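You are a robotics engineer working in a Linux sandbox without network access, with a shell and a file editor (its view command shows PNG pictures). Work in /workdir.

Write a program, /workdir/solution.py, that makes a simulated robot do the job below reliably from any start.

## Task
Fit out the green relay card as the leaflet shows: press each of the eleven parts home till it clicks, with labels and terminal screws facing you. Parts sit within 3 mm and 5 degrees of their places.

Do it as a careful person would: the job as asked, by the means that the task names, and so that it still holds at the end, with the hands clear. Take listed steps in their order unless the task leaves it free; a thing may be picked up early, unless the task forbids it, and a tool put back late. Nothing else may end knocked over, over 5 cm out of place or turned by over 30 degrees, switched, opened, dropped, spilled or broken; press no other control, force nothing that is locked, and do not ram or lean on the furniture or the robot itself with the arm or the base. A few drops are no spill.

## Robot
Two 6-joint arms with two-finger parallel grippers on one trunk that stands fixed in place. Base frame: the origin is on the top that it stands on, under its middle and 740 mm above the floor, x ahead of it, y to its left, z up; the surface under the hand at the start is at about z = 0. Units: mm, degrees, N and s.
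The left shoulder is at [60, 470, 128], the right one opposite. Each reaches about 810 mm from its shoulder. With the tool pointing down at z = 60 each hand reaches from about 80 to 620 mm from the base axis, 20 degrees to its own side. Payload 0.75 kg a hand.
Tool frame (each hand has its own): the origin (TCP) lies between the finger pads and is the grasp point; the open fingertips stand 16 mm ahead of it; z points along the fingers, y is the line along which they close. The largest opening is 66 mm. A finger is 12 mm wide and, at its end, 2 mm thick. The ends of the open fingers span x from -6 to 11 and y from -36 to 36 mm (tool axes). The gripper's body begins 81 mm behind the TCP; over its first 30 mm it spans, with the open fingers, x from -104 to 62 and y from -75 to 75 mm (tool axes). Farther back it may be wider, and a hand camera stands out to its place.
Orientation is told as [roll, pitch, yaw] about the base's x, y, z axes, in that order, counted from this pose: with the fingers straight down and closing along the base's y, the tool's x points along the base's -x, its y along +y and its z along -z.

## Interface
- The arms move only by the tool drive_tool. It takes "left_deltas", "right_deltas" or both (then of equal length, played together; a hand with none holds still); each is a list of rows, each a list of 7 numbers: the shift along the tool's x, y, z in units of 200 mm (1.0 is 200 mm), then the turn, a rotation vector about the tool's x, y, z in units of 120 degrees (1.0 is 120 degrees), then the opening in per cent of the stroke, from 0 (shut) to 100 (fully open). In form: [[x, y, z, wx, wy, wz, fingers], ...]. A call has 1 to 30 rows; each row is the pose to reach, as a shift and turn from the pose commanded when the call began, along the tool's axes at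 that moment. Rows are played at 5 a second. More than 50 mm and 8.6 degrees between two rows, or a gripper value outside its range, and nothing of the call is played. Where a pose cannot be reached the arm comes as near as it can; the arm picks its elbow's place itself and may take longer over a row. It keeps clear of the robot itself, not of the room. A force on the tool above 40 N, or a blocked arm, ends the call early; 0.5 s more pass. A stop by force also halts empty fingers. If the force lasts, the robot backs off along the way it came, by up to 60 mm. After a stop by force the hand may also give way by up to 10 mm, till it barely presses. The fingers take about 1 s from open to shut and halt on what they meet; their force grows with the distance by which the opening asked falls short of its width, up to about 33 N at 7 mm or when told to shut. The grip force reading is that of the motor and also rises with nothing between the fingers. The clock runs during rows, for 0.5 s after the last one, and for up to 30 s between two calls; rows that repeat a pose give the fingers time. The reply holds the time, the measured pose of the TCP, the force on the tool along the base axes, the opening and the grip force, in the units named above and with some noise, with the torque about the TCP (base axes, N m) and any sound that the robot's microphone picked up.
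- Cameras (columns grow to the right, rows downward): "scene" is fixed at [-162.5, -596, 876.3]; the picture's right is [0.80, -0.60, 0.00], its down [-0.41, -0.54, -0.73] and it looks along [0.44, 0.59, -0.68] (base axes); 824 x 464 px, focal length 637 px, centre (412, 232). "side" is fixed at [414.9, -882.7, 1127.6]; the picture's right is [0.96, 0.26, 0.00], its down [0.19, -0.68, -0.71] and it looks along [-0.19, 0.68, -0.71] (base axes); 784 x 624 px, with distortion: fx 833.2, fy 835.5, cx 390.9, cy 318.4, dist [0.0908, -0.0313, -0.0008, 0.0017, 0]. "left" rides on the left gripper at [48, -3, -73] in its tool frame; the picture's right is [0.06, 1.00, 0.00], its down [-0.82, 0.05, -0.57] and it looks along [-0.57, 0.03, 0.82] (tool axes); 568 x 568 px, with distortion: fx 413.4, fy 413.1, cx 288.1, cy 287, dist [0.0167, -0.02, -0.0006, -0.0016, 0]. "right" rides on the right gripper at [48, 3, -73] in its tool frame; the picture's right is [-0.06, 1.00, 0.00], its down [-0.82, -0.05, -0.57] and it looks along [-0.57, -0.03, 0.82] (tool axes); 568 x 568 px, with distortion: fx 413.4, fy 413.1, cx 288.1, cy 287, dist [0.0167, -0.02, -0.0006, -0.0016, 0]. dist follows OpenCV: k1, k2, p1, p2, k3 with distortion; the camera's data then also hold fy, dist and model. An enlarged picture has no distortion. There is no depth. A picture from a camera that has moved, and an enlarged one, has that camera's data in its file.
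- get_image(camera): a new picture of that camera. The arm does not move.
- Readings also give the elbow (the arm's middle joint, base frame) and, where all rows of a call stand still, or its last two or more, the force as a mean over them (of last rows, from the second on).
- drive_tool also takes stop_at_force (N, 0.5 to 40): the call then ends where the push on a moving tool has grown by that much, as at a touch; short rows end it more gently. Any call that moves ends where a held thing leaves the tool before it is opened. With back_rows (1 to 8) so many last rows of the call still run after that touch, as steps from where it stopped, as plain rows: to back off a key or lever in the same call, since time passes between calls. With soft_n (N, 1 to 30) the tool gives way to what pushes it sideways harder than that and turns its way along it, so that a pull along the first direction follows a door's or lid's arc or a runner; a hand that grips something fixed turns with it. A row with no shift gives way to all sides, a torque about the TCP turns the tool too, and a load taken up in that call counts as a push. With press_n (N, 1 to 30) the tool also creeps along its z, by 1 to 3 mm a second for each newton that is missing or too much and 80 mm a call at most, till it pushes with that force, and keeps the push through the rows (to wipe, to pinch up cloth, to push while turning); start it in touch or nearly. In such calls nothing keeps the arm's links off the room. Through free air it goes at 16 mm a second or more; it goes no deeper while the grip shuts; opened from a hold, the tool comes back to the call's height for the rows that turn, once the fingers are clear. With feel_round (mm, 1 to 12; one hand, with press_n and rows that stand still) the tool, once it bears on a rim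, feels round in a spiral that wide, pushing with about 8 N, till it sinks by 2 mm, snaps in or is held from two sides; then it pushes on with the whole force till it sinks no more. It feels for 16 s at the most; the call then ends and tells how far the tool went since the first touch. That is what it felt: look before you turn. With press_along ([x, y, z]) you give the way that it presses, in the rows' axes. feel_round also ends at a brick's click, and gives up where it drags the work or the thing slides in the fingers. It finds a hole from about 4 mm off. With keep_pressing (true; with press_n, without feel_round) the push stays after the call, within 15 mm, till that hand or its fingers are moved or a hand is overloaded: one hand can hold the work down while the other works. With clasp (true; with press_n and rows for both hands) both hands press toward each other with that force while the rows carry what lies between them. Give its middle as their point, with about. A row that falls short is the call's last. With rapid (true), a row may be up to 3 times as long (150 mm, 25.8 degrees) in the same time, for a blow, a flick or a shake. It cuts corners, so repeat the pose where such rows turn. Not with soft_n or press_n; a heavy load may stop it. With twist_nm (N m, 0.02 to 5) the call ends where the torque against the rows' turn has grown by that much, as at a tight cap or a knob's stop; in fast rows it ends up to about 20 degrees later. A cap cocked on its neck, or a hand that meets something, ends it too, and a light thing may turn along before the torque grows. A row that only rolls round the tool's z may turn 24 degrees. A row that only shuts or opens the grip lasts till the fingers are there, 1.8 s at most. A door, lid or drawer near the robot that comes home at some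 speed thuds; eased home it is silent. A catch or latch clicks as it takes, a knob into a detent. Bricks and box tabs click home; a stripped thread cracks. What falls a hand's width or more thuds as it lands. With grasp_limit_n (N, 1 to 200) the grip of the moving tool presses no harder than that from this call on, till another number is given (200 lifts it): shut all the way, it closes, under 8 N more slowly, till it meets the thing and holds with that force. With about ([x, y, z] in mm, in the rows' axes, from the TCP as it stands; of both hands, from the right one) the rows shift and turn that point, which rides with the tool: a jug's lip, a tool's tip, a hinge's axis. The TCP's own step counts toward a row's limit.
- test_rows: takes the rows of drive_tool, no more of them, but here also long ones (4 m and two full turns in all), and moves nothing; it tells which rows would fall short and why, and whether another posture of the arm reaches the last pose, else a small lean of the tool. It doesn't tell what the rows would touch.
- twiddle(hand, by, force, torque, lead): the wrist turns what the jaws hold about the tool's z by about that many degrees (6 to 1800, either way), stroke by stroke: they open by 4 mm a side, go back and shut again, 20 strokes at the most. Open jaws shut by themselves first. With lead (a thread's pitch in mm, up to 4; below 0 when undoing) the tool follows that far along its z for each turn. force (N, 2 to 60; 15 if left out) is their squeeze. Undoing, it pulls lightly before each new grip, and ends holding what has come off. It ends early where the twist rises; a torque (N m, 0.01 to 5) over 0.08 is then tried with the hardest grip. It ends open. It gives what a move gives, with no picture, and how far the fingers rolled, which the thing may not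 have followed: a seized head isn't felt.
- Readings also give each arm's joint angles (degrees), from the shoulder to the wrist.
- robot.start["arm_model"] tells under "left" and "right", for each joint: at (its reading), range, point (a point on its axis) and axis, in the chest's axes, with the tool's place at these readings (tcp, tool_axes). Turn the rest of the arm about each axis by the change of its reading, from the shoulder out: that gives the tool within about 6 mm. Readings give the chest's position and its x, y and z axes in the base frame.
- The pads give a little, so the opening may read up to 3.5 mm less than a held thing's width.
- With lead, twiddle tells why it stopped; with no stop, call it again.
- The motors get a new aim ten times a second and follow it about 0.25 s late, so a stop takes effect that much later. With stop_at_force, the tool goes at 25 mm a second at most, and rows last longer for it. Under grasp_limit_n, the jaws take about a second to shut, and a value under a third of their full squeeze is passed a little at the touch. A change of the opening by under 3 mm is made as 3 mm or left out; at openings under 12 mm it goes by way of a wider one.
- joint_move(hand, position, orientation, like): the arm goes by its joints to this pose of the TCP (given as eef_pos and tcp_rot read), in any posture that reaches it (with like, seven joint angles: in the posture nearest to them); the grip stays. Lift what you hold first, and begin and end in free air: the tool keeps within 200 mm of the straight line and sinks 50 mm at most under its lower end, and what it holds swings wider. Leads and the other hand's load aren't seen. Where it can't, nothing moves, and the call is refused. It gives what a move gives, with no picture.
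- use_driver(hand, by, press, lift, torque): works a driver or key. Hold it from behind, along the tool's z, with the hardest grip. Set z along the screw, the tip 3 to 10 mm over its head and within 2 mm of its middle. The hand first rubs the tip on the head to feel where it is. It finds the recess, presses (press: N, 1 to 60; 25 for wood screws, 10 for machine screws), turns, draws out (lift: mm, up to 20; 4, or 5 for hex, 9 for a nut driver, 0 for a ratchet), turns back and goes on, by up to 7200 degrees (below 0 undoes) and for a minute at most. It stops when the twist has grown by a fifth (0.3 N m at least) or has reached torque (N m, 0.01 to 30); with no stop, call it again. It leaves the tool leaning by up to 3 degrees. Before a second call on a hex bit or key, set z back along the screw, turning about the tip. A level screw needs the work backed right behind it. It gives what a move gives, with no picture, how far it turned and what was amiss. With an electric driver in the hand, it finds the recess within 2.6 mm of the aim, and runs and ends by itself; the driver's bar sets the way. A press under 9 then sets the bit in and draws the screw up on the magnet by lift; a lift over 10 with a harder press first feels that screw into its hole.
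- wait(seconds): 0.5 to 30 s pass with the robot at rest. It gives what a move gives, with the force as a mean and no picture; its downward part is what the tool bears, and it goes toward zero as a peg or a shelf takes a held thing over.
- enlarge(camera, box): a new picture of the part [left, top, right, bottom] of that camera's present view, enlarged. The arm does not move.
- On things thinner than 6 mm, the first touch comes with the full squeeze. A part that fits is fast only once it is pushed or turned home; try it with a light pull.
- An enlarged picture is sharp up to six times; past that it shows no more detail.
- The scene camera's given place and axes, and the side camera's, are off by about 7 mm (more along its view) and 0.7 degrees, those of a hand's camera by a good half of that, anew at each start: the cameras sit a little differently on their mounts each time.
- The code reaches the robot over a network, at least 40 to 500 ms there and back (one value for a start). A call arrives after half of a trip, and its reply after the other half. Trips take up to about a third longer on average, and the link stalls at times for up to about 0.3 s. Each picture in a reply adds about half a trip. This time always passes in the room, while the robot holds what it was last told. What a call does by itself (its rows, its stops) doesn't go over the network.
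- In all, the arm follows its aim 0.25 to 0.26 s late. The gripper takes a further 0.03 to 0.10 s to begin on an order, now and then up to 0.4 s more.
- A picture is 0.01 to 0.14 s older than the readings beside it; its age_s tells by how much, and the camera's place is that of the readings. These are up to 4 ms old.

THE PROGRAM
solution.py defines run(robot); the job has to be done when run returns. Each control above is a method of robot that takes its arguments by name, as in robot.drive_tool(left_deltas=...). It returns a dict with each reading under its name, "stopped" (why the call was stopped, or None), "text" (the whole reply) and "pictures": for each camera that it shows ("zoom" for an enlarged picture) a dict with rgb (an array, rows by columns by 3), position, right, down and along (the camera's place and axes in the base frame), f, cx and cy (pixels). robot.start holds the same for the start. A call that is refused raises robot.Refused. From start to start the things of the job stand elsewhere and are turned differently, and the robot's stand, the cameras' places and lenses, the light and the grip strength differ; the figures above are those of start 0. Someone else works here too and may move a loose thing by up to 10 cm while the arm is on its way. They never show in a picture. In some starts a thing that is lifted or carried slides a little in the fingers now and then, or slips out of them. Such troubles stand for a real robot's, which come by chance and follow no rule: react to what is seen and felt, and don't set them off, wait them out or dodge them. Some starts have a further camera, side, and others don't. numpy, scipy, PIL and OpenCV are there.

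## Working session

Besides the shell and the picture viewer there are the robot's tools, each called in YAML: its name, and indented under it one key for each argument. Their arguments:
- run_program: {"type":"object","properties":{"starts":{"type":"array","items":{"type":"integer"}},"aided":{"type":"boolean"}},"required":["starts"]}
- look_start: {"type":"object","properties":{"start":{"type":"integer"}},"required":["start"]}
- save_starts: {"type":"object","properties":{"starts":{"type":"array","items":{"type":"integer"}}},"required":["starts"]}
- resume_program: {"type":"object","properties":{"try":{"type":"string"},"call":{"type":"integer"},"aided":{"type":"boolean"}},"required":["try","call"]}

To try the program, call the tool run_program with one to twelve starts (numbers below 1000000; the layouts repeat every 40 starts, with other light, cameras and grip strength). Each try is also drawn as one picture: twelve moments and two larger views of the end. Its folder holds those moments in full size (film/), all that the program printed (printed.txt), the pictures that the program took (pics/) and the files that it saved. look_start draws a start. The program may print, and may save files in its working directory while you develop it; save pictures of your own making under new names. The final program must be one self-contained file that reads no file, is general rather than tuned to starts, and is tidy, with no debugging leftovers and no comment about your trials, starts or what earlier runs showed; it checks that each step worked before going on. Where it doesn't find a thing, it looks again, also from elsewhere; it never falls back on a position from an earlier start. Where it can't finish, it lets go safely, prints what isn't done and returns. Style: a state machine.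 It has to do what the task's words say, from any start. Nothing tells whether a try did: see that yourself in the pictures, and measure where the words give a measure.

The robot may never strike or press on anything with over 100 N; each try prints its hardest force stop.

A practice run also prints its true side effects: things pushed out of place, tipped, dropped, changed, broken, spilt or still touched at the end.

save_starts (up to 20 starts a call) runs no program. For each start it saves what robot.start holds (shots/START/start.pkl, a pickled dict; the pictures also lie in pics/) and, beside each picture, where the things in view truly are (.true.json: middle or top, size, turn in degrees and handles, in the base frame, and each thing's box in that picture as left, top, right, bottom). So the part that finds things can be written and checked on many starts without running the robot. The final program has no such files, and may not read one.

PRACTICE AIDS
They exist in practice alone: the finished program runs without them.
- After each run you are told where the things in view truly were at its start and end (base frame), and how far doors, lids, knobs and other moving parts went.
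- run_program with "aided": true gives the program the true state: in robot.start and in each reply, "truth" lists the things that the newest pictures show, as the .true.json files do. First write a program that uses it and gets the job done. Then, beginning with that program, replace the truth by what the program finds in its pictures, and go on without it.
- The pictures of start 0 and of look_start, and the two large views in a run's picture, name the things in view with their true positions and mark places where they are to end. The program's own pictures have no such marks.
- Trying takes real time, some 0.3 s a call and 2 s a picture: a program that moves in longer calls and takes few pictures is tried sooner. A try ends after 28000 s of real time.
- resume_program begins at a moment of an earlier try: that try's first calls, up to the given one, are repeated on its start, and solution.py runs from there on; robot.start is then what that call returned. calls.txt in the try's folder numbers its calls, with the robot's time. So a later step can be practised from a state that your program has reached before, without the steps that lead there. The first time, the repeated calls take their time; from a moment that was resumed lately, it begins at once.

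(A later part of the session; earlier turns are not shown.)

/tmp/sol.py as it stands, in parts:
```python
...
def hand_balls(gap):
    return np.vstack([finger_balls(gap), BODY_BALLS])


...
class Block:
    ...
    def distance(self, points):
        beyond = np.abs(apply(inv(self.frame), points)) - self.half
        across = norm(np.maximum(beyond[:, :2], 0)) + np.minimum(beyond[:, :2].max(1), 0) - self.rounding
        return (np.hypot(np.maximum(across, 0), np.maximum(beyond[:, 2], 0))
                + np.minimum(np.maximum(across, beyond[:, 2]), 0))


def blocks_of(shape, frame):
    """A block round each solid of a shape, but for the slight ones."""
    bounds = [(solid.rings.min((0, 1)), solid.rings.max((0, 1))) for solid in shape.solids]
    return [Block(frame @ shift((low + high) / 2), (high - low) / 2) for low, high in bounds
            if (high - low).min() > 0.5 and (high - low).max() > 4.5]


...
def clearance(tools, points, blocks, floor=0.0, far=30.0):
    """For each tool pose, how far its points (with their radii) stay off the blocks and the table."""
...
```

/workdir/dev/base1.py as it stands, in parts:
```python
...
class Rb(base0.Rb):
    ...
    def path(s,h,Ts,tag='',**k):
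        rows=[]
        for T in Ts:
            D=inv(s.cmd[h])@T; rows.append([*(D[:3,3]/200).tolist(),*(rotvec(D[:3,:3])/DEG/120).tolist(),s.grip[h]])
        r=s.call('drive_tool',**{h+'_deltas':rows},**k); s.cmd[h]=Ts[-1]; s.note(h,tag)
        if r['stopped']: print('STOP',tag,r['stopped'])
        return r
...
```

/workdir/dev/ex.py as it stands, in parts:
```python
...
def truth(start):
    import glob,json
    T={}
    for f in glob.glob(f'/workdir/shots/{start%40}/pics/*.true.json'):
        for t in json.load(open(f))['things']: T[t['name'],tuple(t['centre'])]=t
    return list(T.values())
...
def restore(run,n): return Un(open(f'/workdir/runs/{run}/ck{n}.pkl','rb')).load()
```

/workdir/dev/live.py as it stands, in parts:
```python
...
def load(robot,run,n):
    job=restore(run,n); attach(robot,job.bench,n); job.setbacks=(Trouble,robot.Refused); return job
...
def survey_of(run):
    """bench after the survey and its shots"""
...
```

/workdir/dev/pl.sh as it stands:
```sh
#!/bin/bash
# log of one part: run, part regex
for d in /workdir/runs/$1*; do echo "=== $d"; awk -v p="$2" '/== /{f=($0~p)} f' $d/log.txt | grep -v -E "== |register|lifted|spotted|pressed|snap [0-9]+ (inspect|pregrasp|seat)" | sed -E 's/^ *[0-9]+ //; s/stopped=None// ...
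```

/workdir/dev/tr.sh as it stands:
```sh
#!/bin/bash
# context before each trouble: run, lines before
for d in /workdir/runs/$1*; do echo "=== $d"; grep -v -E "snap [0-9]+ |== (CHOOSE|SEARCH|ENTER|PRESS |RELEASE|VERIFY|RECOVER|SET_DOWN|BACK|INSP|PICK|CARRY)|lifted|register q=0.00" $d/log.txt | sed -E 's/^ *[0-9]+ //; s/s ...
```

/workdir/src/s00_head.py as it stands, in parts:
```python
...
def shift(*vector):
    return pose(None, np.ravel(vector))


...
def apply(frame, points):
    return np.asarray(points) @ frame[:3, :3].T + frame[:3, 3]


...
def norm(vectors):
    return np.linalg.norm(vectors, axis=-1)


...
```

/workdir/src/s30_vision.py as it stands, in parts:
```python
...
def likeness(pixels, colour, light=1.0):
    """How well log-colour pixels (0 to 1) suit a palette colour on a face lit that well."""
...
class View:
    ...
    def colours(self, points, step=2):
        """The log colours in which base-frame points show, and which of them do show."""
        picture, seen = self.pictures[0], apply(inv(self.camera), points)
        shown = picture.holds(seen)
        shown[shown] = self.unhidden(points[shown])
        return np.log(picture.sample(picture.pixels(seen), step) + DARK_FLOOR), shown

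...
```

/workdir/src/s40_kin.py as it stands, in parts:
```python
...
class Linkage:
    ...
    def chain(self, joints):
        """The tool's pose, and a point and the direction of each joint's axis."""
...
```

run_program:
  starts: [224,227,231,232,233,235,236,238]

```text
start 224: the program ran to its end; ended at 750 s after 465 calls; force stops 0; side effects: none; picture: runs/040_start224/film.png
truly, at the start (base frame, mm): plug-in relay middle [142.0, 159.0, 21.0], turned 84.0 degrees; plug-in relay middle [444.0, 332.0, 21.0], turned 169.0 degrees; plug-in relay middle [380.0, 74.0, 21.0], turned 16.0 degrees; timer module middle [272.0, 398.0, 24.0], turned -124.0 degrees; processor module middle [295.0, 277.0, 11.0], turned 144.0 degrees; orange terminal block middle [330.0, -202.0, 12.0], turned 82.0 degrees; green terminal block middle [228.0, -167.0, 8.0], turned -178.0 degrees; grey terminal block middle [389.0, 218.0, 12.0], turned 148.0 degrees; red fuse middle [301.0, -65.0, 3.0], turned -17.0 degrees; beige fuse middle [110.0, 110.0, 3.0], turned 179.0 degrees; fuse cover middle [264.0, -197.0, 16.0], turned 8.0 degrees; parts holder middle [277.0, -107.0, 7.0], turned -76.0 degrees; leaflet middle [541.0, 70.0, 133.0], turned -90.0 degrees; scrap tray middle [280.0, -365.0, 15.0], turned -90.0 degrees; clogged element middle [390.0, -440.0, 18.0], turned 90.0 degrees
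truly, at the end (base frame, mm): plug-in relay middle [310.0, 157.0, 41.0], turned -90.0 degrees; plug-in relay middle [310.0, 99.0, 41.0], turned -90.0 degrees; plug-in relay middle [310.0, -17.0, 41.0], turned -90.0 degrees; timer module middle [310.0, 41.0, 44.0], turned -90.0 degrees; processor module middle [252.0, 15.0, 27.0], turned -90.0 degrees; orange terminal block middle [189.0, 155.0, 31.0], turned -90.0 degrees; green terminal block middle [189.0, 90.0, 31.0], turned -90.0 degrees; grey terminal block middle [189.0, 5.0, 31.0], turned -90.0 degrees; red fuse middle [252.0, 145.0, 32.0], turned -90.0 degrees; beige fuse middle [252.0, 119.0, 31.0], turned -90.0 degrees; fuse cover middle [252.0, 132.0, 32.0], turned 90.0 degrees; clogged element middle [390.0, -440.0, 18.0], turned 90.0 degrees; scrap tray middle [280.0, -365.0, 15.0], turned -90.0 degrees; leaflet middle [541.0, -560.0, 133.0], turned -90.0 degrees; parts holder middle [266.0, -119.0, 7.0], turned -75.0 degrees
All eleven parts are home.

start 227: the program ran to its end; ended at 744 s after 460 calls; force stops 0; side effects: none; picture: runs/040_start227/film.png
truly, at the start (base frame, mm): plug-in relay middle [143.0, 168.0, 21.0], turned 107.0 degrees; plug-in relay middle [155.0, 315.0, 21.0], turned -165.0 degrees; plug-in relay middle [330.0, 236.0, 21.0], turned 41.0 degrees; timer module middle [80.0, 195.0, 24.0], turned 105.0 degrees; processor module middle [252.0, 345.0, 11.0], turned 36.0 degrees; orange terminal block middle [185.0, -71.0, 12.0], turned 153.0 degrees; green terminal block middle [142.0, -122.0, 8.0], turned 63.0 degrees; grey terminal block middle [90.0, 13.0, 12.0], turned -64.0 degrees; red fuse middle [360.0, -5.0, 3.0], turned 111.0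 degrees; beige fuse middle [525.0, -143.0, 3.0], turned -77.0 degrees; fuse cover middle [370.0, -234.0, 16.0], turned 148.0 degrees; parts holder middle [310.0, -135.0, 7.0], turned -90.0 degrees; leaflet middle [536.0, 108.0, 133.0], turned -87.0 degrees; scrap tray middle [280.0, -365.0, 15.0], turned -90.0 degrees
truly, at the end (base frame, mm): plug-in relay middle [310.0, 99.0, 41.0], turned -90.0 degrees; plug-in relay middle [310.0, 157.0, 41.0], turned -90.0 degrees; plug-in relay middle [310.0, -17.0, 41.0], turned -90.0 degrees; timer module middle [310.0, 41.0, 44.0], turned -90.0 degrees; processor module middle [252.0, 15.0, 27.0], turned -90.0 degrees; orange terminal block middle [189.0, 155.0, 31.0], turned -90.0 degrees; green terminal block middle [189.0, 90.0, 31.0], turned -90.0 degrees; grey terminal block middle [189.0, 5.0, 31.0], turned -90.0 degrees; red fuse middle [252.0, 145.0, 31.0], turned -90.0 degrees; beige fuse middle [252.0, 119.0, 31.0], turned 90.0 degrees; fuse cover middle [252.0, 132.0, 32.0], turned -90.0 degrees; clogged element middle [390.0, -440.0, 18.0], turned 90.0 degrees; scrap tray middle [280.0, -365.0, 15.0], turned -90.0 degrees; leaflet middle [541.0, -560.0, 133.0], turned -90.0 degrees; parts holder middle [310.0, -135.0, 7.0], turned -90.0 degrees
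relay: the hand was stopped on its way: out of reach
All eleven parts are home.

start 231: the program ran to its end; ended at 1064 s after 592 calls; force stops 1, the hardest at 40 N; side effects: none; picture: runs/040_start231/film.png
truly, at the start (base frame, mm): plug-in relay middle [324.0, 264.0, 21.0], turned -119.0 degrees; plug-in relay middle [394.0, 247.0, 21.0], turned 9.0 degrees; plug-in relay middle [211.0, 226.0, 21.0], turned -115.0 degrees; timer module middle [189.0, 161.0, 24.0], turned -52.0 degrees; processor module middle [298.0, 400.0, 11.0], turned -81.0 degrees; orange terminal block middle [413.0, 12.0, 12.0], turned -81.0 degrees; green terminal block middle [423.0, 144.0, 8.0], turned -175.0 degrees; grey terminal block middle [412.0, -26.0, 12.0], turned 156.0 degrees; red fuse middle [350.0, -72.0, 3.0], turned -94.0 degrees; beige fuse middle [177.0, -156.0, 3.0], turned -94.0 degrees; fuse cover middle [450.0, -314.0, 16.0], turned 108.0 degrees; parts holder middle [360.0, -135.0, 7.0], turned -90.0 degrees; leaflet middle [587.0, 93.0, 133.0], turned -87.0 degrees; scrap tray middle [330.0, -365.0, 15.0], turned -90.0 degrees
truly, at the end (base frame, mm): plug-in relay middle [360.0, 157.0, 41.0], turned -90.0 degrees; plug-in relay middle [360.0, 99.0, 41.0], turned -90.0 degrees; plug-in relay middle [360.0, -17.0, 41.0], turned -90.0 degrees; timer module middle [360.0, 41.0, 44.0], turned -90.0 degrees; processor module middle [302.0, 15.0, 27.0], turned -90.0 degrees; orange terminal block middle [239.0, 155.0, 31.0], turned -90.0 degrees; green terminal block middle [239.0, 90.0, 31.0], turned -90.0 degrees; grey terminal block middle [239.0, 5.0, 31.0], turned -90.0 degrees; red fuse middle [302.0, 145.0, 31.0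], turned -90.0 degrees; beige fuse middle [302.0, 119.0, 31.0], turned 90.0 degrees; fuse cover middle [302.0, 132.0, 32.0], turned -90.0 degrees; scrap tray middle [330.0, -365.0, 15.0], turned -90.0 degrees; clogged element middle [440.0, -440.0, 18.0], turned 90.0 degrees; leaflet middle [591.0, -560.0, 133.0], turned -90.0 degrees; parts holder middle [360.0, -135.0, 7.0], turned -90.0 degrees
red fuse: it has slid too far in the fingers
orange terminal block: it is not where it was thought to be
All eleven parts are home.

start 232: the program ran to its end; ended at 964 s after 509 calls; force stops 0; side effects: none; picture: runs/040_start232/film.png
truly, at the start (base frame, mm): plug-in relay middle [352.0, 238.0, 21.0], turned 55.0 degrees; plug-in relay middle [371.0, 381.0, 21.0], turned -151.0 degrees; plug-in relay middle [249.0, 380.0, 21.0], turned 0.0 degrees; timer module middle [268.0, 317.0, 24.0], turned 146.0 degrees; processor module middle [97.0, 172.0, 11.0], turned 95.0 degrees; orange terminal block middle [178.0, -182.0, 12.0], turned 25.0 degrees; green terminal block middle [129.0, 113.0, 8.0], turned -63.0 degrees; grey terminal block middle [108.0, -28.0, 12.0], turned 173.0 degrees; red fuse middle [399.0, -48.0, 3.0], turned 110.0 degrees; beige fuse middle [130.0, 20.0, 3.0], turned 155.0 degrees; fuse cover middle [232.0, -239.0, 16.0], turned 2.0 degrees; parts holder middle [310.0, -135.0, 7.0], turned -90.0 degrees; leaflet middle [533.0, 183.0, 133.0], turned -92.0 degrees; scrap tray middle [280.0, -365.0, 15.0], turned -90.0 degrees
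truly, at the end (base frame, mm): plug-in relay middle [310.0, 157.0, 41.0], turned -90.0 degrees; plug-in relay middle [310.0, 99.0, 41.0], turned -90.0 degrees; plug-in relay middle [310.0, -17.0, 41.0], turned -90.0 degrees; timer module middle [310.0, 41.0, 44.0], turned -90.0 degrees; processor module middle [252.0, 15.0, 27.0], turned -90.0 degrees; orange terminal block middle [189.0, 155.0, 31.0], turned -90.0 degrees; green terminal block middle [189.0, 90.0, 31.0], turned -90.0 degrees; grey terminal block middle [189.0, 5.0, 31.0], turned -90.0 degrees; red fuse middle [252.0, 145.0, 31.0], turned 90.0 degrees; beige fuse middle [252.0, 119.0, 31.0], turned 90.0 degrees; fuse cover middle [252.0, 132.0, 32.0], turned 90.0 degrees; clogged element middle [390.0, -440.0, 18.0], turned 90.0 degrees; scrap tray middle [280.0, -365.0, 15.0], turned -90.0 degrees; leaflet middle [541.0, -560.0, 133.0], turned -90.0 degrees; parts holder middle [310.0, -135.0, 7.0], turned -90.0 degrees; leaflet middle [533.0, 183.0, 133.0], turned -92.0 degrees
fuse cover: the hand was stopped on its way: stopped in row 8 (right hand): the held thing left the tool; the commanded pose is now the measured one
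All eleven parts are home.

start 233: the program ran to its end; ended at 859 s after 517 calls; force stops 0; side effects: none; picture: runs/040_start233/film.png
truly, at the start (base frame, mm): plug-in relay middle [480.0, 492.0, 21.0], turned 57.0 degrees; plug-in relay middle [346.0, 452.0, 21.0], turned 113.0 degrees; plug-in relay middle [169.0, 295.0, 21.0], turned 26.0 degrees; timer module middle [421.0, 376.0, 24.0], turned -24.0 degrees; processor module middle [443.0, 181.0, 11.0], turned -143.0 degrees; orange terminal block middle [509.0, -85.0, 12.0], turned -76.0 degrees; green terminal block middle [247.0, -60.0, 8.0], turned 97.0 degrees; grey terminal block middle [376.0, -169.0, 12.0], turned 142.0 degrees; red fuse middle [407.0, 260.0, 3.0], turned -154.0 degrees; beige fuse middle [450.0, -139.0, 3.0], turned -125.0 degrees; fuse cover middle [162.0, -58.0, 16.0], turned 17.0 degrees; leaflet middle [591.0, -460.0, 133.0], turned -90.0 degrees; clogged element middle [440.0, -340.0, 18.0], turned 90.0 degrees; scrap tray middle [330.0, -265.0, 15.0], turned -90.0 degrees; leaflet middle [599.0, 196.0, 133.0], turned -91.0 degrees
truly, at the end (base frame, mm): plug-in relay middle [360.0, 83.0, 41.0], turned -90.0 degrees; plug-in relay middle [360.0, 257.0, 41.0], turned -90.0 degrees; plug-in relay middle [360.0, 199.0, 41.0], turned -89.0 degrees; timer module middle [360.0, 141.0, 44.0], turned -90.0 degrees; processor module middle [302.0, 115.0, 27.0], turned -90.0 degrees; orange terminal block middle [239.0, 255.0, 31.0], turned -90.0 degrees; green terminal block middle [239.0, 190.0, 31.0], turned -90.0 degrees; grey terminal block middle [239.0, 105.0, 31.0], turned -90.0 degrees; red fuse middle [302.0, 245.0, 32.0], turned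 89.0 degrees; beige fuse middle [302.0, 219.0, 32.0], turned -90.0 degrees; fuse cover middle [302.0, 232.0, 32.0], turned -90.0 degrees; clogged element middle [440.0, -340.0, 18.0], turned 90.0 degrees; scrap tray middle [330.0, -265.0, 15.0], turned -90.0 degrees; leaflet middle [591.0, -460.0, 133.0], turned -90.0 degrees; leaflet middle [599.0, 196.0, 133.0], turned -91.0 degrees
All eleven parts are home.

start 235: the program ran to its end; ended at 802 s after 488 calls; force stops 0; side effects: none; picture: runs/040_start235/film.png
truly, at the start (base frame, mm): plug-in relay middle [346.0, 361.0, 21.0], turned 137.0 degrees; plug-in relay middle [157.0, 266.0, 21.0], turned 165.0 degrees; plug-in relay middle [190.0, 347.0, 21.0], turned -166.0 degrees; timer module middle [286.0, 289.0, 24.0], turned 154.0 degrees; processor module middle [382.0, 104.0, 11.0], turned -43.0 degrees; orange terminal block middle [396.0, -7.0, 12.0], turned 121.0 degrees; green terminal block middle [382.0, -176.0, 8.0], turned -163.0 degrees; grey terminal block middle [187.0, -83.0, 12.0], turned 23.0 degrees; red fuse middle [461.0, -172.0, 3.0], turned 132.0 degrees; beige fuse middle [89.0, -95.0, 3.0], turned 39.0 degrees; fuse cover middle [286.0, -233.0, 16.0], turned -19.0 degrees; parts holder middle [310.0, -135.0, 7.0], turned -90.0 degrees; leaflet middle [537.0, 113.0, 133.0], turned -87.0 degrees; scrap tray middle [280.0, -365.0, 15.0], turned -90.0 degrees; clogged element middle [390.0, -440.0, 18.0], turned 90.0 degrees
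truly, at the end (base frame, mm): plug-in relay middle [310.0, 157.0, 41.0], turned -90.0 degrees; plug-in relay middle [310.0, -17.0, 41.0], turned -90.0 degrees; plug-in relay middle [310.0, 99.0, 41.0], turned -90.0 degrees; timer module middle [310.0, 41.0, 44.0], turned -90.0 degrees; processor module middle [252.0, 15.0, 27.0], turned -90.0 degrees; orange terminal block middle [189.0, 155.0, 31.0], turned -90.0 degrees; green terminal block middle [189.0, 90.0, 31.0], turned -90.0 degrees; grey terminal block middle [189.0, 5.0, 31.0], turned -90.0 degrees; red fuse middle [252.0, 145.0, 31.0], turned 90.0 degrees; beige fuse middle [252.0, 119.0, 31.0], turned 90.0 degrees; fuse cover middle [252.0, 132.0, 32.0], turned 90.0 degrees; clogged element middle [390.0, -440.0, 18.0], turned 90.0 degrees; scrap tray middle [280.0, -365.0, 15.0], turned -90.0 degrees; leaflet middle [541.0, -560.0, 133.0], turned -90.0 degrees; parts holder middle [310.0, -135.0, 7.0], turned -90.0 degrees
All eleven parts are home.

start 236: the program ran to its end; ended at 882 s after 539 calls; force stops 1, the hardest at 41 N; side effects: none; picture: runs/040_start236/film.png
truly, at the start (base frame, mm): plug-in relay middle [368.0, 169.0, 21.0], turned -167.0 degrees; plug-in relay middle [106.0, 228.0, 21.0], turned -119.0 degrees; plug-in relay middle [136.0, 326.0, 21.0], turned -9.0 degrees; timer module middle [247.0, 262.0, 24.0], turned -34.0 degrees; processor module middle [239.0, 345.0, 11.0], turned -126.0 degrees; orange terminal block middle [188.0, -70.0, 12.0], turned 86.0 degrees; green terminal block middle [340.0, -252.0, 8.0], turned 106.0 degrees; grey terminal block middle [391.0, 7.0, 12.0], turned -57.0 degrees; red fuse middle [398.0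, 107.0, 3.0], turned 174.0 degrees; beige fuse middle [443.0, -156.0, 3.0], turned 61.0 degrees; fuse cover middle [141.0, -195.0, 16.0], turned -32.0 degrees; parts holder middle [310.0, -135.0, 7.0], turned -90.0 degrees; leaflet middle [531.0, 168.0, 133.0], turned -91.0 degrees; scrap tray middle [280.0, -365.0, 15.0], turned -90.0 degrees
truly, at the end (base frame, mm): plug-in relay middle [310.0, -17.0, 41.0], turned -90.0 degrees; plug-in relay middle [310.0, 99.0, 41.0], turned -90.0 degrees; plug-in relay middle [310.0, 157.0, 41.0], turned -90.0 degrees; timer module middle [310.0, 41.0, 44.0], turned -90.0 degrees; processor module middle [252.0, 15.0, 27.0], turned -90.0 degrees; orange terminal block middle [189.0, 155.0, 31.0], turned -90.0 degrees; green terminal block middle [189.0, 90.0, 31.0], turned -90.0 degrees; grey terminal block middle [189.0, 5.0, 31.0], turned -90.0 degrees; red fuse middle [252.0, 145.0, 31.0], turned -90.0 degrees; beige fuse middle [252.0, 119.0, 31.0], turned 90.0 degrees; fuse cover middle [252.0, 132.0, 32.0], turned 90.0 degrees; clogged element middle [390.0, -440.0, 18.0], turned 90.0 degrees; scrap tray middle [280.0, -365.0, 15.0], turned -90.0 degrees; leaflet middle [501.0, -530.0, 133.0], turned -106.0 degrees; parts holder middle [310.0, -135.0, 7.0], turned -90.0 degrees; leaflet middle [531.0, 168.0, 133.0], turned -91.0 degrees
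beige fuse: the hand was stopped: stopped in row 7 (right hand): the force on the tool passed its limit at 41 N (the readings are from after the stop); the commanded pose is now the measured one
beige fuse: the hand is held off its place
All eleven parts are home.

start 238: the program ran to its end; ended at 878 s after 494 calls; force stops 0; side effects: none; picture: runs/040_start238/film.png
truly, at the start (base frame, mm): plug-in relay middle [270.0, 239.0, 21.0], turned 148.0 degrees; plug-in relay middle [422.0, 152.0, 21.0], turned 149.0 degrees; plug-in relay middle [395.0, 336.0, 21.0], turned 21.0 degrees; timer module middle [312.0, 376.0, 24.0], turned -143.0 degrees; processor module middle [85.0, 180.0, 11.0], turned -174.0 degrees; orange terminal block middle [429.0, -26.0, 12.0], turned -106.0 degrees; green terminal block middle [184.0, -59.0, 8.0], turned -152.0 degrees; grey terminal block middle [436.0, -190.0, 12.0], turned 6.0 degrees; red fuse middle [381.0, -203.0, 3.0], turned -144.0 degrees; beige fuse middle [450.0, -277.0, 3.0], turned -92.0 degrees; fuse cover middle [215.0, -151.0, 16.0], turned -82.0 degrees; parts holder middle [360.0, -135.0, 7.0], turned -90.0 degrees; leaflet middle [579.0, 83.0, 133.0], turned -89.0 degrees; scrap tray middle [330.0, -365.0, 15.0], turned -90.0 degrees; clogged element middle [440.0, -440.0, 18.0], turned 90.0 degrees
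truly, at the end (base frame, mm): plug-in relay middle [360.0, 99.0, 41.0], turned -90.0 degrees; plug-in relay middle [360.0, -17.0, 41.0], turned -90.0 degrees; plug-in relay middle [360.0, 157.0, 41.0], turned -90.0 degrees; timer module middle [360.0, 41.0, 44.0], turned -90.0 degrees; processor module middle [302.0, 15.0, 27.0], turned -90.0 degrees; orange terminal block middle [239.0, 155.0, 31.0], turned -90.0 degrees; green terminal block middle [239.0, 90.0, 31.0], turned -90.0 degrees; grey terminal block middle [239.0, 5.0, 31.0], turned -90.0 degrees; beige fuse middle [302.0, 118.0, 31.0], turned 90.0 degrees; fuse cover middle [302.0, 132.0, 32.0], turned -90.0 degrees; scrap tray middle [330.0, -365.0, 15.0], turned -90.0 degrees; clogged element middle [440.0, -440.0, 18.0], turned 90.0 degrees; leaflet middle [591.0, -560.0, 133.0], turned -90.0 degrees; parts holder middle [360.0, -135.0, 7.0], turned -90.0 degrees
green terminal block: the hand is held off its place
All eleven parts are home.
```

```bash
cd /workdir; bash dev/tr.sh 040_start236 7 3; bash dev/tr.sh 040_start238 6 1; grep -h "STOP" runs/040_start227/log.txt | cut -c1-400;  bash dev/tr.sh 040_start227 4 0; bash dev/pl.sh 040_start238 "red fuse" 120 | tail -5; ls runs/040_start238/film
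```

```text
=== /workdir/runs/040_start236
#170    ways 4 first=0.83
#170 in hand 0.83 slip=[-0.6 -0.1 -0.2 | -0.1 -1.1 -0.0] gap=17.80
#171 set down [-1.00 -0.04 -1.33] force=[0.70 0.50 1.70]
#178 inspect beige fuse [0.95 0.67 0.66 0.50] [438.1 -268.0 -0.3 | 67.9 70.0 -68.2] moved=[2.7 0.04]
#178 move right 3.73 True [-14.1 0.0 23.9 | 169.2 0.0 61.6] 32.60 [254.8 120.1 21.3 | 0.0 0.0 90.1]
#183 pregrasp 0.95 [-1.8 1.8 -3.5 | 0.3 0.4 0.6]
#185 STOP []
#187 TROUBLE : stopped in row 7 (right hand): the force on the tool passed its limit at 41 N (the readings are from after the stop); th
#191 inspect beige fuse [0.93 0.60 0.54 0.51] [436.9 -267.4 -0.1 | 67.1 69.8 -68.3] moved=[2.9 0.01]
#191 move right 3.92 False [-16.5 0.0 15.3 | 0.0 90.0 0.0] 32.60 [436.5 -241.4 1.8 | 62.1 70.7 -64.8]
#196 pregrasp 0.92 [0.7 -0.2 -3.2 | 1.1 0.1 -0.3]
--
#205    ways 4 first=0.81
#205 in hand 0.81 slip=[-0.5 -0.1 0.1 | -0.0 -0.5 0.2] gap=17.80
#206 set down [-0.63 0.18 -0.63] force=[0.00 0.40 0.30]
#213 inspect beige fuse [0.91 0.68 0.64 0.46] [437.5 -241.5 0.0 | 63.9 72.9 -63.7] moved=[2.4 0.05]
#213 move right 3.80 True [-14.1 0.0 23.9 | 169.2 0.0 61.6] 32.60 [254.8 120.1 21.3 | 0.0 0.0 90.1]
#218 pregrasp 0.96 [-2.0 1.6 -3.6 | -0.1 0.4 0.5]
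#220    line up [-3.1 -10.8 -25.5] force=[-18.1 -1.20 30.1]
#220 TROUBLE the hand is held off its place
#224 inspect beige fuse [0.94 0.65 0.55 0.54] [436.2 -241.5 0.7 | 63.5 72.6 -63.9] moved=[2.3 0.01]
#224 move right 3.99 False [-16.5 0.0 15.3 | 0.0 90.0 0.0] 32.60 [415.4 -220.9 1.8 | 49.6 77.0 -51.8]
#229 pregrasp 0.92 [0.6 0.5 -3.2 | 0.6 0.0 0.1]
=== /workdir/runs/040_start238
#395    ways 29 first=0.72
#395 in hand 0.77 slip=[1.5 -0.1 -2.1 | 0.0 4.8 0.0] gap=19.20
#396    line up [-4.2 -1.30 -5.4] force=[3.5 -1.80 4.2]
#397    line up [-4.2 -1.26 -5.3] force=[2.0 3.7 11.7]
#398    line up [-4.1 -1.22 -5.3] force=[0.50 4.2 12.4]
#399    line up [-4.1 -1.20 -5.3] force=[0.40 3.7 11.5]
#399 TROUBLE the hand is held off its place
#402 set down [-0.44 1.27 -3.7] force=[-0.40 3.8 11.9]
 667 #235 STOP ["left hand out of reach, approached as far as the arm can: row 20 (row 20: the arm would meet the robot's body; short by 11.0 mm and 0.0 degrees)"]
=== /workdir/runs/040_start227
#227 pressed True [-0.1 0.5 0.1 | -0.1 -0.1 0.1]
#232 register q=0.96  tool=[0.0 0.3 -0.1 | 0.1 0.0 0.0]
#232 seat 0.91 [0.0 -0.0 0.3 | -0.1 -0.4 0.1]
#235 STOP ["left hand out of reach, approached as far as the arm can: row 20 (row 20: the arm would meet the robot's body; short by 11.
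#237 TROUBLE  on its way: out of reach
#143 press 4.0 [-0.0 -1.0 -0.3] F[-4.2 5.4 9.9] gap=17.7 
#144 SOUND heard: snap
#144 press 5.6 [0.0 -1.0 -3.3] F[-0.3 -1.8 7.7] gap=17.7 
#149 seat 0.6 [-0.4 0.0 0.8 | -0.0 3.4 0.1]

00_0s.png
01_25s.png
02_60s.png
03_82s.png
04_155s.png
05_195s.png
06_287s.png
07_354s.png
08_491s.png
09_609s.png
10_807s.png
11_878s.png
```

View /workdir/runs/040_start236/film.png

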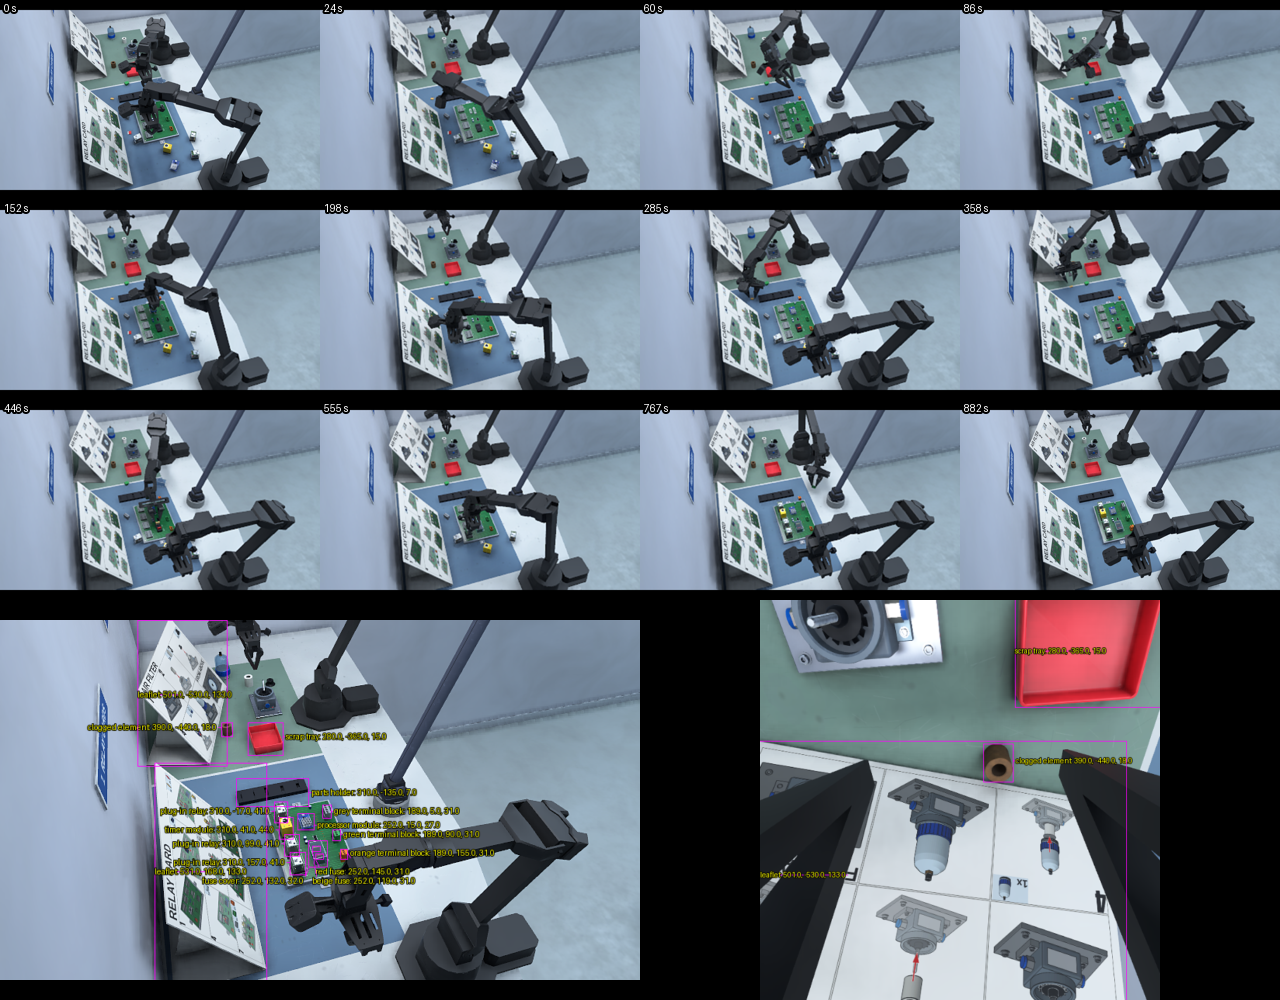

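```bash
cd /workdir/dev; cat > t_x.py <<'E'
from live import *
devlog.ON[0]=False
def first(run): return restore(run,sorted(int(re.findall(r'ck(\d+)',c)[0]) for c in glob.glob(f'/workdir/runs/{run}/ck*.pkl'))[3]).bench
for d in sorted(glob.glob('/workdir/runs/03[4678]*')+glob.glob('/workdir/runs/040*')):
    run=d.split('/')[-1]
    try: b=first(run)
    except Exception: continue
    T=[t for t in truth(int(run.split('start')[1])) if t['name']=='leaflet']; tr=[t for t in truth(int(run.split('start')[1])) if 'tray' in t['name']][0]['centre']
    T=[np.array(t['centre']) for t in T]+[np.array([tr[0]+261,tr[1]-195,133])]
    L=[apply(t.frame,(153,0,0))+[15,0,0] for t in b.things if len(t.shape.solids)==1 and abs(t.shape.radius-LEAFLET.radius)<1]
    print(run[9:],[min((l-t for t in T),key=norm)[:2].round().astype(int).tolist() for l in L],len(b.things),end='; ')
print()
b=first('040_start236'); a=b.right
true=blocks_of(LEAFLET,shift(541-92,-560,0)@LEAFLET_SLOPE)
for l in open('/workdir/runs/040_start236/plays.txt'):
    c,j=l.split(' ',1); j=json.loads(j)
    if 178<int(c)<228 and j['side']=='right':
        T,P,_=a.linkage.chain(np.array(j['read'])+a.offsets)
        print(c,T[:3,3].round(),'wrist',P[4].round(),'hand',clearance(T,hand_balls(33),true,-99,200).round(),'forearm',true[0].distance(np.linspace(P[2],P[4],20)).min().round())
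E
python t_x.py
```

```text
56 [[-2, -5], [-13, 90]] 5; 59 [[2, -4], [-5, 91]] 5; 70 [[-6, 4], [43, 1]] 5; 74 [[-5, 6], [-5, 98]] 5; 121 [[-8, 2], [-5, 2]] 5; 123 [[-4, -2], [63, 1]] 5; 125 [[-8, -1], [57, 100]] 5; 128 [[-4, -7], [-2, -2]] 5; 129 [[1, -5], [-6, 92]] 5; 133 [[-1, 0], [0, 0]] 5; 135 [[-4, -2], [-4, 0]] 5; 138 [[-10, 3], [-8, 8]] 5; 142 [[-6, 1], [3, 1]] 5; 159 [[10, 534], [-2, -6]] 5; 162 [[5, 608], [-6, -2]] 5; 167 [[-4, -5], [-5, 1]] 5; 177 [[-4, 8], [11, 13]] 5; 181 [[-6, 12], [59, 171]] 5; 200 [[-8, 612], [-8, 0]] 5; 204 [[-11, -5], [-10, 2]] 5; 206 [[-4, 3], [67, 2]] 5; 210 [[-5, 2], [2, 98]] 5; 211 [[-8, -6], [-13, -1]] 5; 212 [[-4, -4], [1, 102]] 5; 214 [[-4, 8], [60, 102]] 5; 220 [[-4, 2], [27, 22]] 5; 224 [[-9, -7], [-1, 14]] 5; 227 [[4, -7], [59, 91]] 5; 231 [[-3, -7], [-6, -4]] 5; 232 [[-5, -20], [-13, 95]] 5; 233 [[-3, -1], [-7, 90]] 5; 235 [[-1, 7], [7, 105]] 5; 236 [[-2, 0], [71, 278]] 5; 238 [[-2, 1], [-2, 8]] 5; 
180 [ 439. -291.   56.] wrist [ 443. -444.  184.] hand [-13.] forearm 97.0
188 [ 433. -336.   86.] wrist [ 363. -394.  264.] hand [39.] forearm 207.0
193 [ 438. -282.   44.] wrist [ 439. -279.  243.] hand [46.] forearm 148.0
198 [ 438. -284.   21.] wrist [ 439. -285.  221.] hand [39.] forearm 135.0
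199 [ 437. -282.   16.] wrist [ 438. -283.  216.] hand [38.] forearm 135.0
200 [ 437. -282.   15.] wrist [ 437. -283.  215.] hand [37.] forearm 135.0
201 [ 437. -282.   26.] wrist [ 437. -283.  226.] hand [41.] forearm 140.0
202 [ 438. -255.   36.] wrist [ 437. -246.  236.] hand [41.] forearm 165.0
206 [ 439. -255.   19.] wrist [ 437. -248.  218.] hand [31.] forearm 157.0
207 [ 439. -255.   19.] wrist [ 437. -248.  218.] hand [31.] forearm 157.0
208 [ 439. -255.   19.] wrist [ 437. -248.  218.] hand [31.] forearm 157.0
209 [ 438. -255.   54.] wrist [ 436. -249.  253.] hand [49.] forearm 171.0
210 [ 437. -193.   85.] wrist [ 437. -158.  281.] hand [104.] forearm 245.0
215 [ 441. -261.   57.] wrist [ 460. -414.  184.] hand [2.] forearm 83.0
220 [ 441. -253.   46.] wrist [ 460. -407.  172.] hand [-1.] forearm 77.0
221 [ 433. -310.   85.] wrist [ 363. -367.  263.] hand [55.] forearm 207.0
226 [ 438. -257.   44.] wrist [ 438. -256.  244.] hand [42.] forearm 162.0
```

```bash
cd /workdir/dev; cat > t_lf.py <<'E'
from live import *
import os
devlog.ON[0]=False
for d in sorted(sum((glob.glob(f'/workdir/runs/{r}*') for r in sys.argv[1:]),[])):
    run=d.split('/')[-1]; f=f'cache/lf_{run}.pkl'
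    if os.path.exists(f) or not os.path.exists(d+'/calls.txt'): continue
    b,shots=survey_of(run)
    pts=np.dstack([PLAN,np.full(PLAN.shape[:2],3)])[:,95:]; out=[]
    for s in shots:
        px,valid=s.colours(pts); out.append((px.astype(np.float16),valid,s.camera[:3,3]))
    pickle.dump((b.card,out),open(f,'wb'))
E
python t_lf.py 034 036 037 & python t_lf.py 038 040; wait
python - <<'E'
from live import *
T=[]
for run in ('040_start236','037_start181','040_start227','038_start214','036_start125','038_start210','034_start70'):
    card,out=pickle.load(open(f'cache/lf_{run}.pkl','rb')); pts=np.dstack([PLAN,np.full(PLAN.shape[:2],3)])[:,95:]
    W=[v&(norm(pts-e)<600) for p,v,e in out]; n=np.maximum(sum(W),1)
    rgb=sum((np.exp(p.astype(float))-14)*w[...,None] for (p,v,e),w in zip(out,W))/n[...,None]
    wh=sum((2*likeness(p.astype(np.float32),COLOUR['white'])-1)*w for (p,v,e),w in zip(out,W))/n
    T+=[rgb[...,::-1],np.dstack([128+127*wh]*3)]
cv2.imwrite('../v/a.png',cv2.resize(np.hstack(T).clip(0,255).astype(np.uint8)[::-1],None,fx=1.5,fy=1.5))
E
```

```text
(no output)
```

View /workdir/v/a.png

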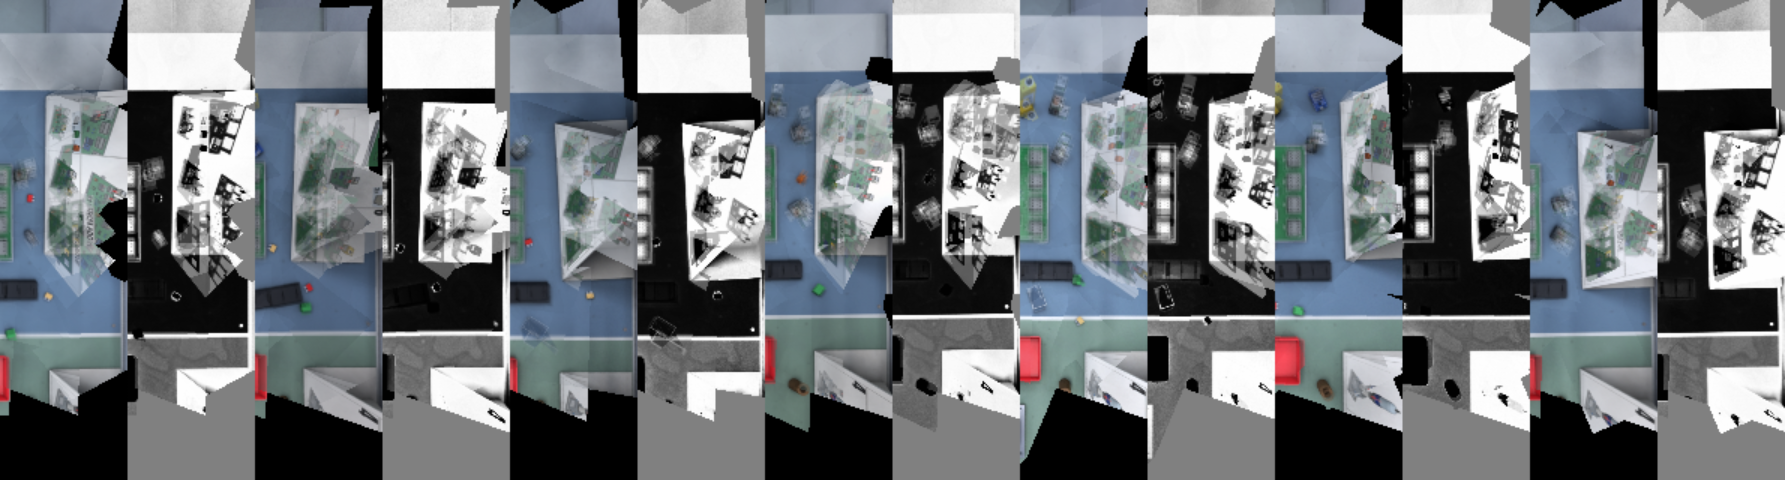

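```bash
cd /workdir; ls; ls dev runs | head -150; wc -l src/*.py; cat src/s65_find.py
```

```text
dev
pics
runs
shots
solution.py
src
start0
v
dev:
__pycache__
_e.py
an1.py
an2.py
an3.py
an4.py
an5.py
an6.py
an7.py
ba.py
ba_card.py
ba_finger.py
ba_parts.py
base0.py
base1.py
build.py
cache
cal0.pkl
card.pkl
ed.py
ex.py
good_034.py
good_039.py
hover1.pkl
ins.sh
lg.sh
live.py
ov.py
pano.py
pl.sh
self.pkl
sol_built.py
stub.py
t_b.py
t_ck.py
t_dbg.py
t_det.py
t_furn.py
t_held.py
t_i.py
t_lf.py
t_m.py
t_mc.py
t_mosaic.py
t_mount.py
t_odd.py
t_plan.py
t_refit.py
t_route.py
t_sag.py
t_self.py
t_self2.py
t_sheet.py
t_show.py
t_sl.py
t_x.py
tile.py
tr.sh
tri.py
unused.py
xs.py

runs:
003_start0
004_start0
005_start0
006_start0
007_start0
008_start0
009_start0
010_start0
011_start0
012_start0
013_start0
013_start1
013_start34
014_start0
014_start34
015_start1
015_start13
015_start16
015_start19
015_start22
015_start26
015_start30
015_start37
015_start39
015_start8
016_start0
017_start0
018_start0
018_start1
018_start2
018_start3
019_start0
020_start0
021_start0
022_start0
023_start0
024_start0
025_start0
025_start2
025_start3
025_start4
026_start0
026_start2
026_start3
026_start4
027_start3
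028_start4
029_start0
029_start15
029_start3
029_start4
030_start41
030_start48
030_start55
030_start56
030_start59
030_start66
030_start70
030_start74
031_start66
032_start66
033_start66
034_start56
034_start59
034_start70
034_start74
035_start106
035_start117
036_start121
036_start123
036_start125
036_start128
036_start129
036_start133
036_start135
036_start138
036_start142
036_start159
037_start160
037_start162
037_start164
037_start166
037_start167
037_start170
037_start171
037_start172
    16 src/devlog.py
    85 src/s00_head.py
   187 src/s10_shape.py
   203 src/s20_models.py
    52 src/s25_hand.py
   336 src/s30_vision.py
    74 src/s40_kin.py
    49 src/s45_room.py
   210 src/s50_arm.py
    67 src/s55_calib.py
    89 src/s60_motion.py
    86 src/s65_find.py
   206 src/s66_detect.py
   164 src/s70_bench.py
   139 src/s72_seek.py
   209 src/s75_plan.py
   229 src/s80_handle.py
    66 src/s85_room.py
   192 src/s90_main.py
  2659 total
from s60_motion import *


# ---------------------------------------------------------------- finding large things

TABLE = np.array([(-30, -400), (600, 560)])
PLAN_GRAIN = 4.0
PLAN = np.stack(np.meshgrid(np.arange(-60, 660, PLAN_GRAIN), np.arange(-640, 640, PLAN_GRAIN)), -1)


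def colour_plan(shots, colour, height):
    """A plan of the table: where a colour shows at that height (up to 1) and where not (down to -1)."""
    points = np.dstack([PLAN, np.full(PLAN.shape[:2], height)])
    total, count = np.zeros((2, *PLAN.shape[:2]), np.float32)
    for shot in shots:
        pixels, valid = shot.colours(points)
        valid &= norm(points - shot.camera[:3, 3]) < 600
        total += valid * (2 * likeness(pixels, COLOUR[colour]) - 1)
        count += valid
    return total / np.maximum(count, 1)


def find_slab(plan, size, yaws):
    """The score and pose of the rectangle that stands out best in a colour plan."""
    steps = np.arange(-int(norm(size) / 2 / PLAN_GRAIN) - 5, int(norm(size) / 2 / PLAN_GRAIN) + 6) * PLAN_GRAIN
    grid = np.stack(np.meshgrid(steps, steps), -1)
    found = []
    for yaw in yaws:
        beyond = (np.abs(grid @ rot(EZ * yaw)[:2, :2]) - np.array(size) / 2).max(-1)
        inside, ring = beyond <= 0, (beyond > 2) & (beyond < 18)
        _, score, _, (column, row) = cv2.minMaxLoc(cv2.filter2D(
            plan, -1, 0.6 * inside / inside.sum() - 0.4 * ring / ring.sum(), borderType=cv2.BORDER_CONSTANT))
        found.append((score, pose(rot(EZ * yaw), (*PLAN[row, column], 0))))
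    return max(found, key=lambda entry: entry[0])


def find_card(shot, expected):
    """The card in a shot that shows most of it, or None."""
    def guesses():
        if expected is not None:
            yield expected
        slab = find_slab(colour_plan([shot], 'board', BOARD_TOP), (240, 170), np.arange(0, 180, 6) * DEG)[1]
        for offset in ((0, 0, 0), (0, 0, 20), (0, 0, -20), (0, 15, 0), (0, -15, 0)):
            yield slab @ shift(offset)
            yield slab @ turn(EZ * np.pi) @ shift(offset)

    for guess in guesses():
        fit = fit_shape([shot], CARD, guess, [20, 16, 12, 8, 4, 2, 1], 2, belief(30, 0.1))
        if fit.quality > 0.35:
            fit = fit_shape([shot], CARD, fit.frame, [6, 4, 2, 1, 1], 2, belief(30, 0.1))
        if fit.quality > 0.62 and fit.support > 600:
            return fit
    return None


def colour_balance(shot, card):
    """The gains that take a camera's colour cast out, going by the grey sockets."""
    points = np.array([(x + step, 55, 26) for x in SOCKETS_X for step in range(-16, 17, 4)])
    pixels, shown = shot.colours(apply(card, points))
    if shown.sum() < 8:
        return shot.pictures[0].balance
    colour = np.median(pixels[shown], 0)
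    return shot.pictures[0].balance * np.exp(HUE[COLOUR['socket']] - colour + colour.mean())


def find_box(shots, shape, colour):
    """The holder or the tray, or None."""
    plan = colour_plan(shots, colour, 0.85 * shape.high[2])
    score, frame = find_slab(plan, (shape.high - shape.low)[:2], np.arange(0, 180, 5) * DEG)
    if score < 0.45:
        return None
    return Thing(shape, fit_shape(shots, shape, frame, [8, 5, 3, 2], 4, belief((10, 10, 0.1), (1e-3, 1e-3, 0.2))).frame)


def find_leaflets(shots, card):
    """The leaflets that stand behind the card, and the wall behind them."""
    behind = PLAN[..., 0] - card[0, 3]
    plan = colour_plan(shots, 'white', 3) * (behind > 100) * (behind < 270) * (PLAN[..., 1] < card[1, 3] + 305)
    things = []
    while len(things) < 2:
        score, foot = find_slab(plan, (12, 420), np.arange(-8, 9) * DEG)
        if things and score < 0.04:
            break
        things.append(Thing(LEAFLET, foot @ shift(-7, 0, 0) @ LEAFLET_SLOPE))
        plan = plan * (np.abs(PLAN[..., 1] - foot[1, 3]) > 330)
    return things + [Thing(WALL, shift(things[0].frame[0, 3] + 185, 0, 0))]
```

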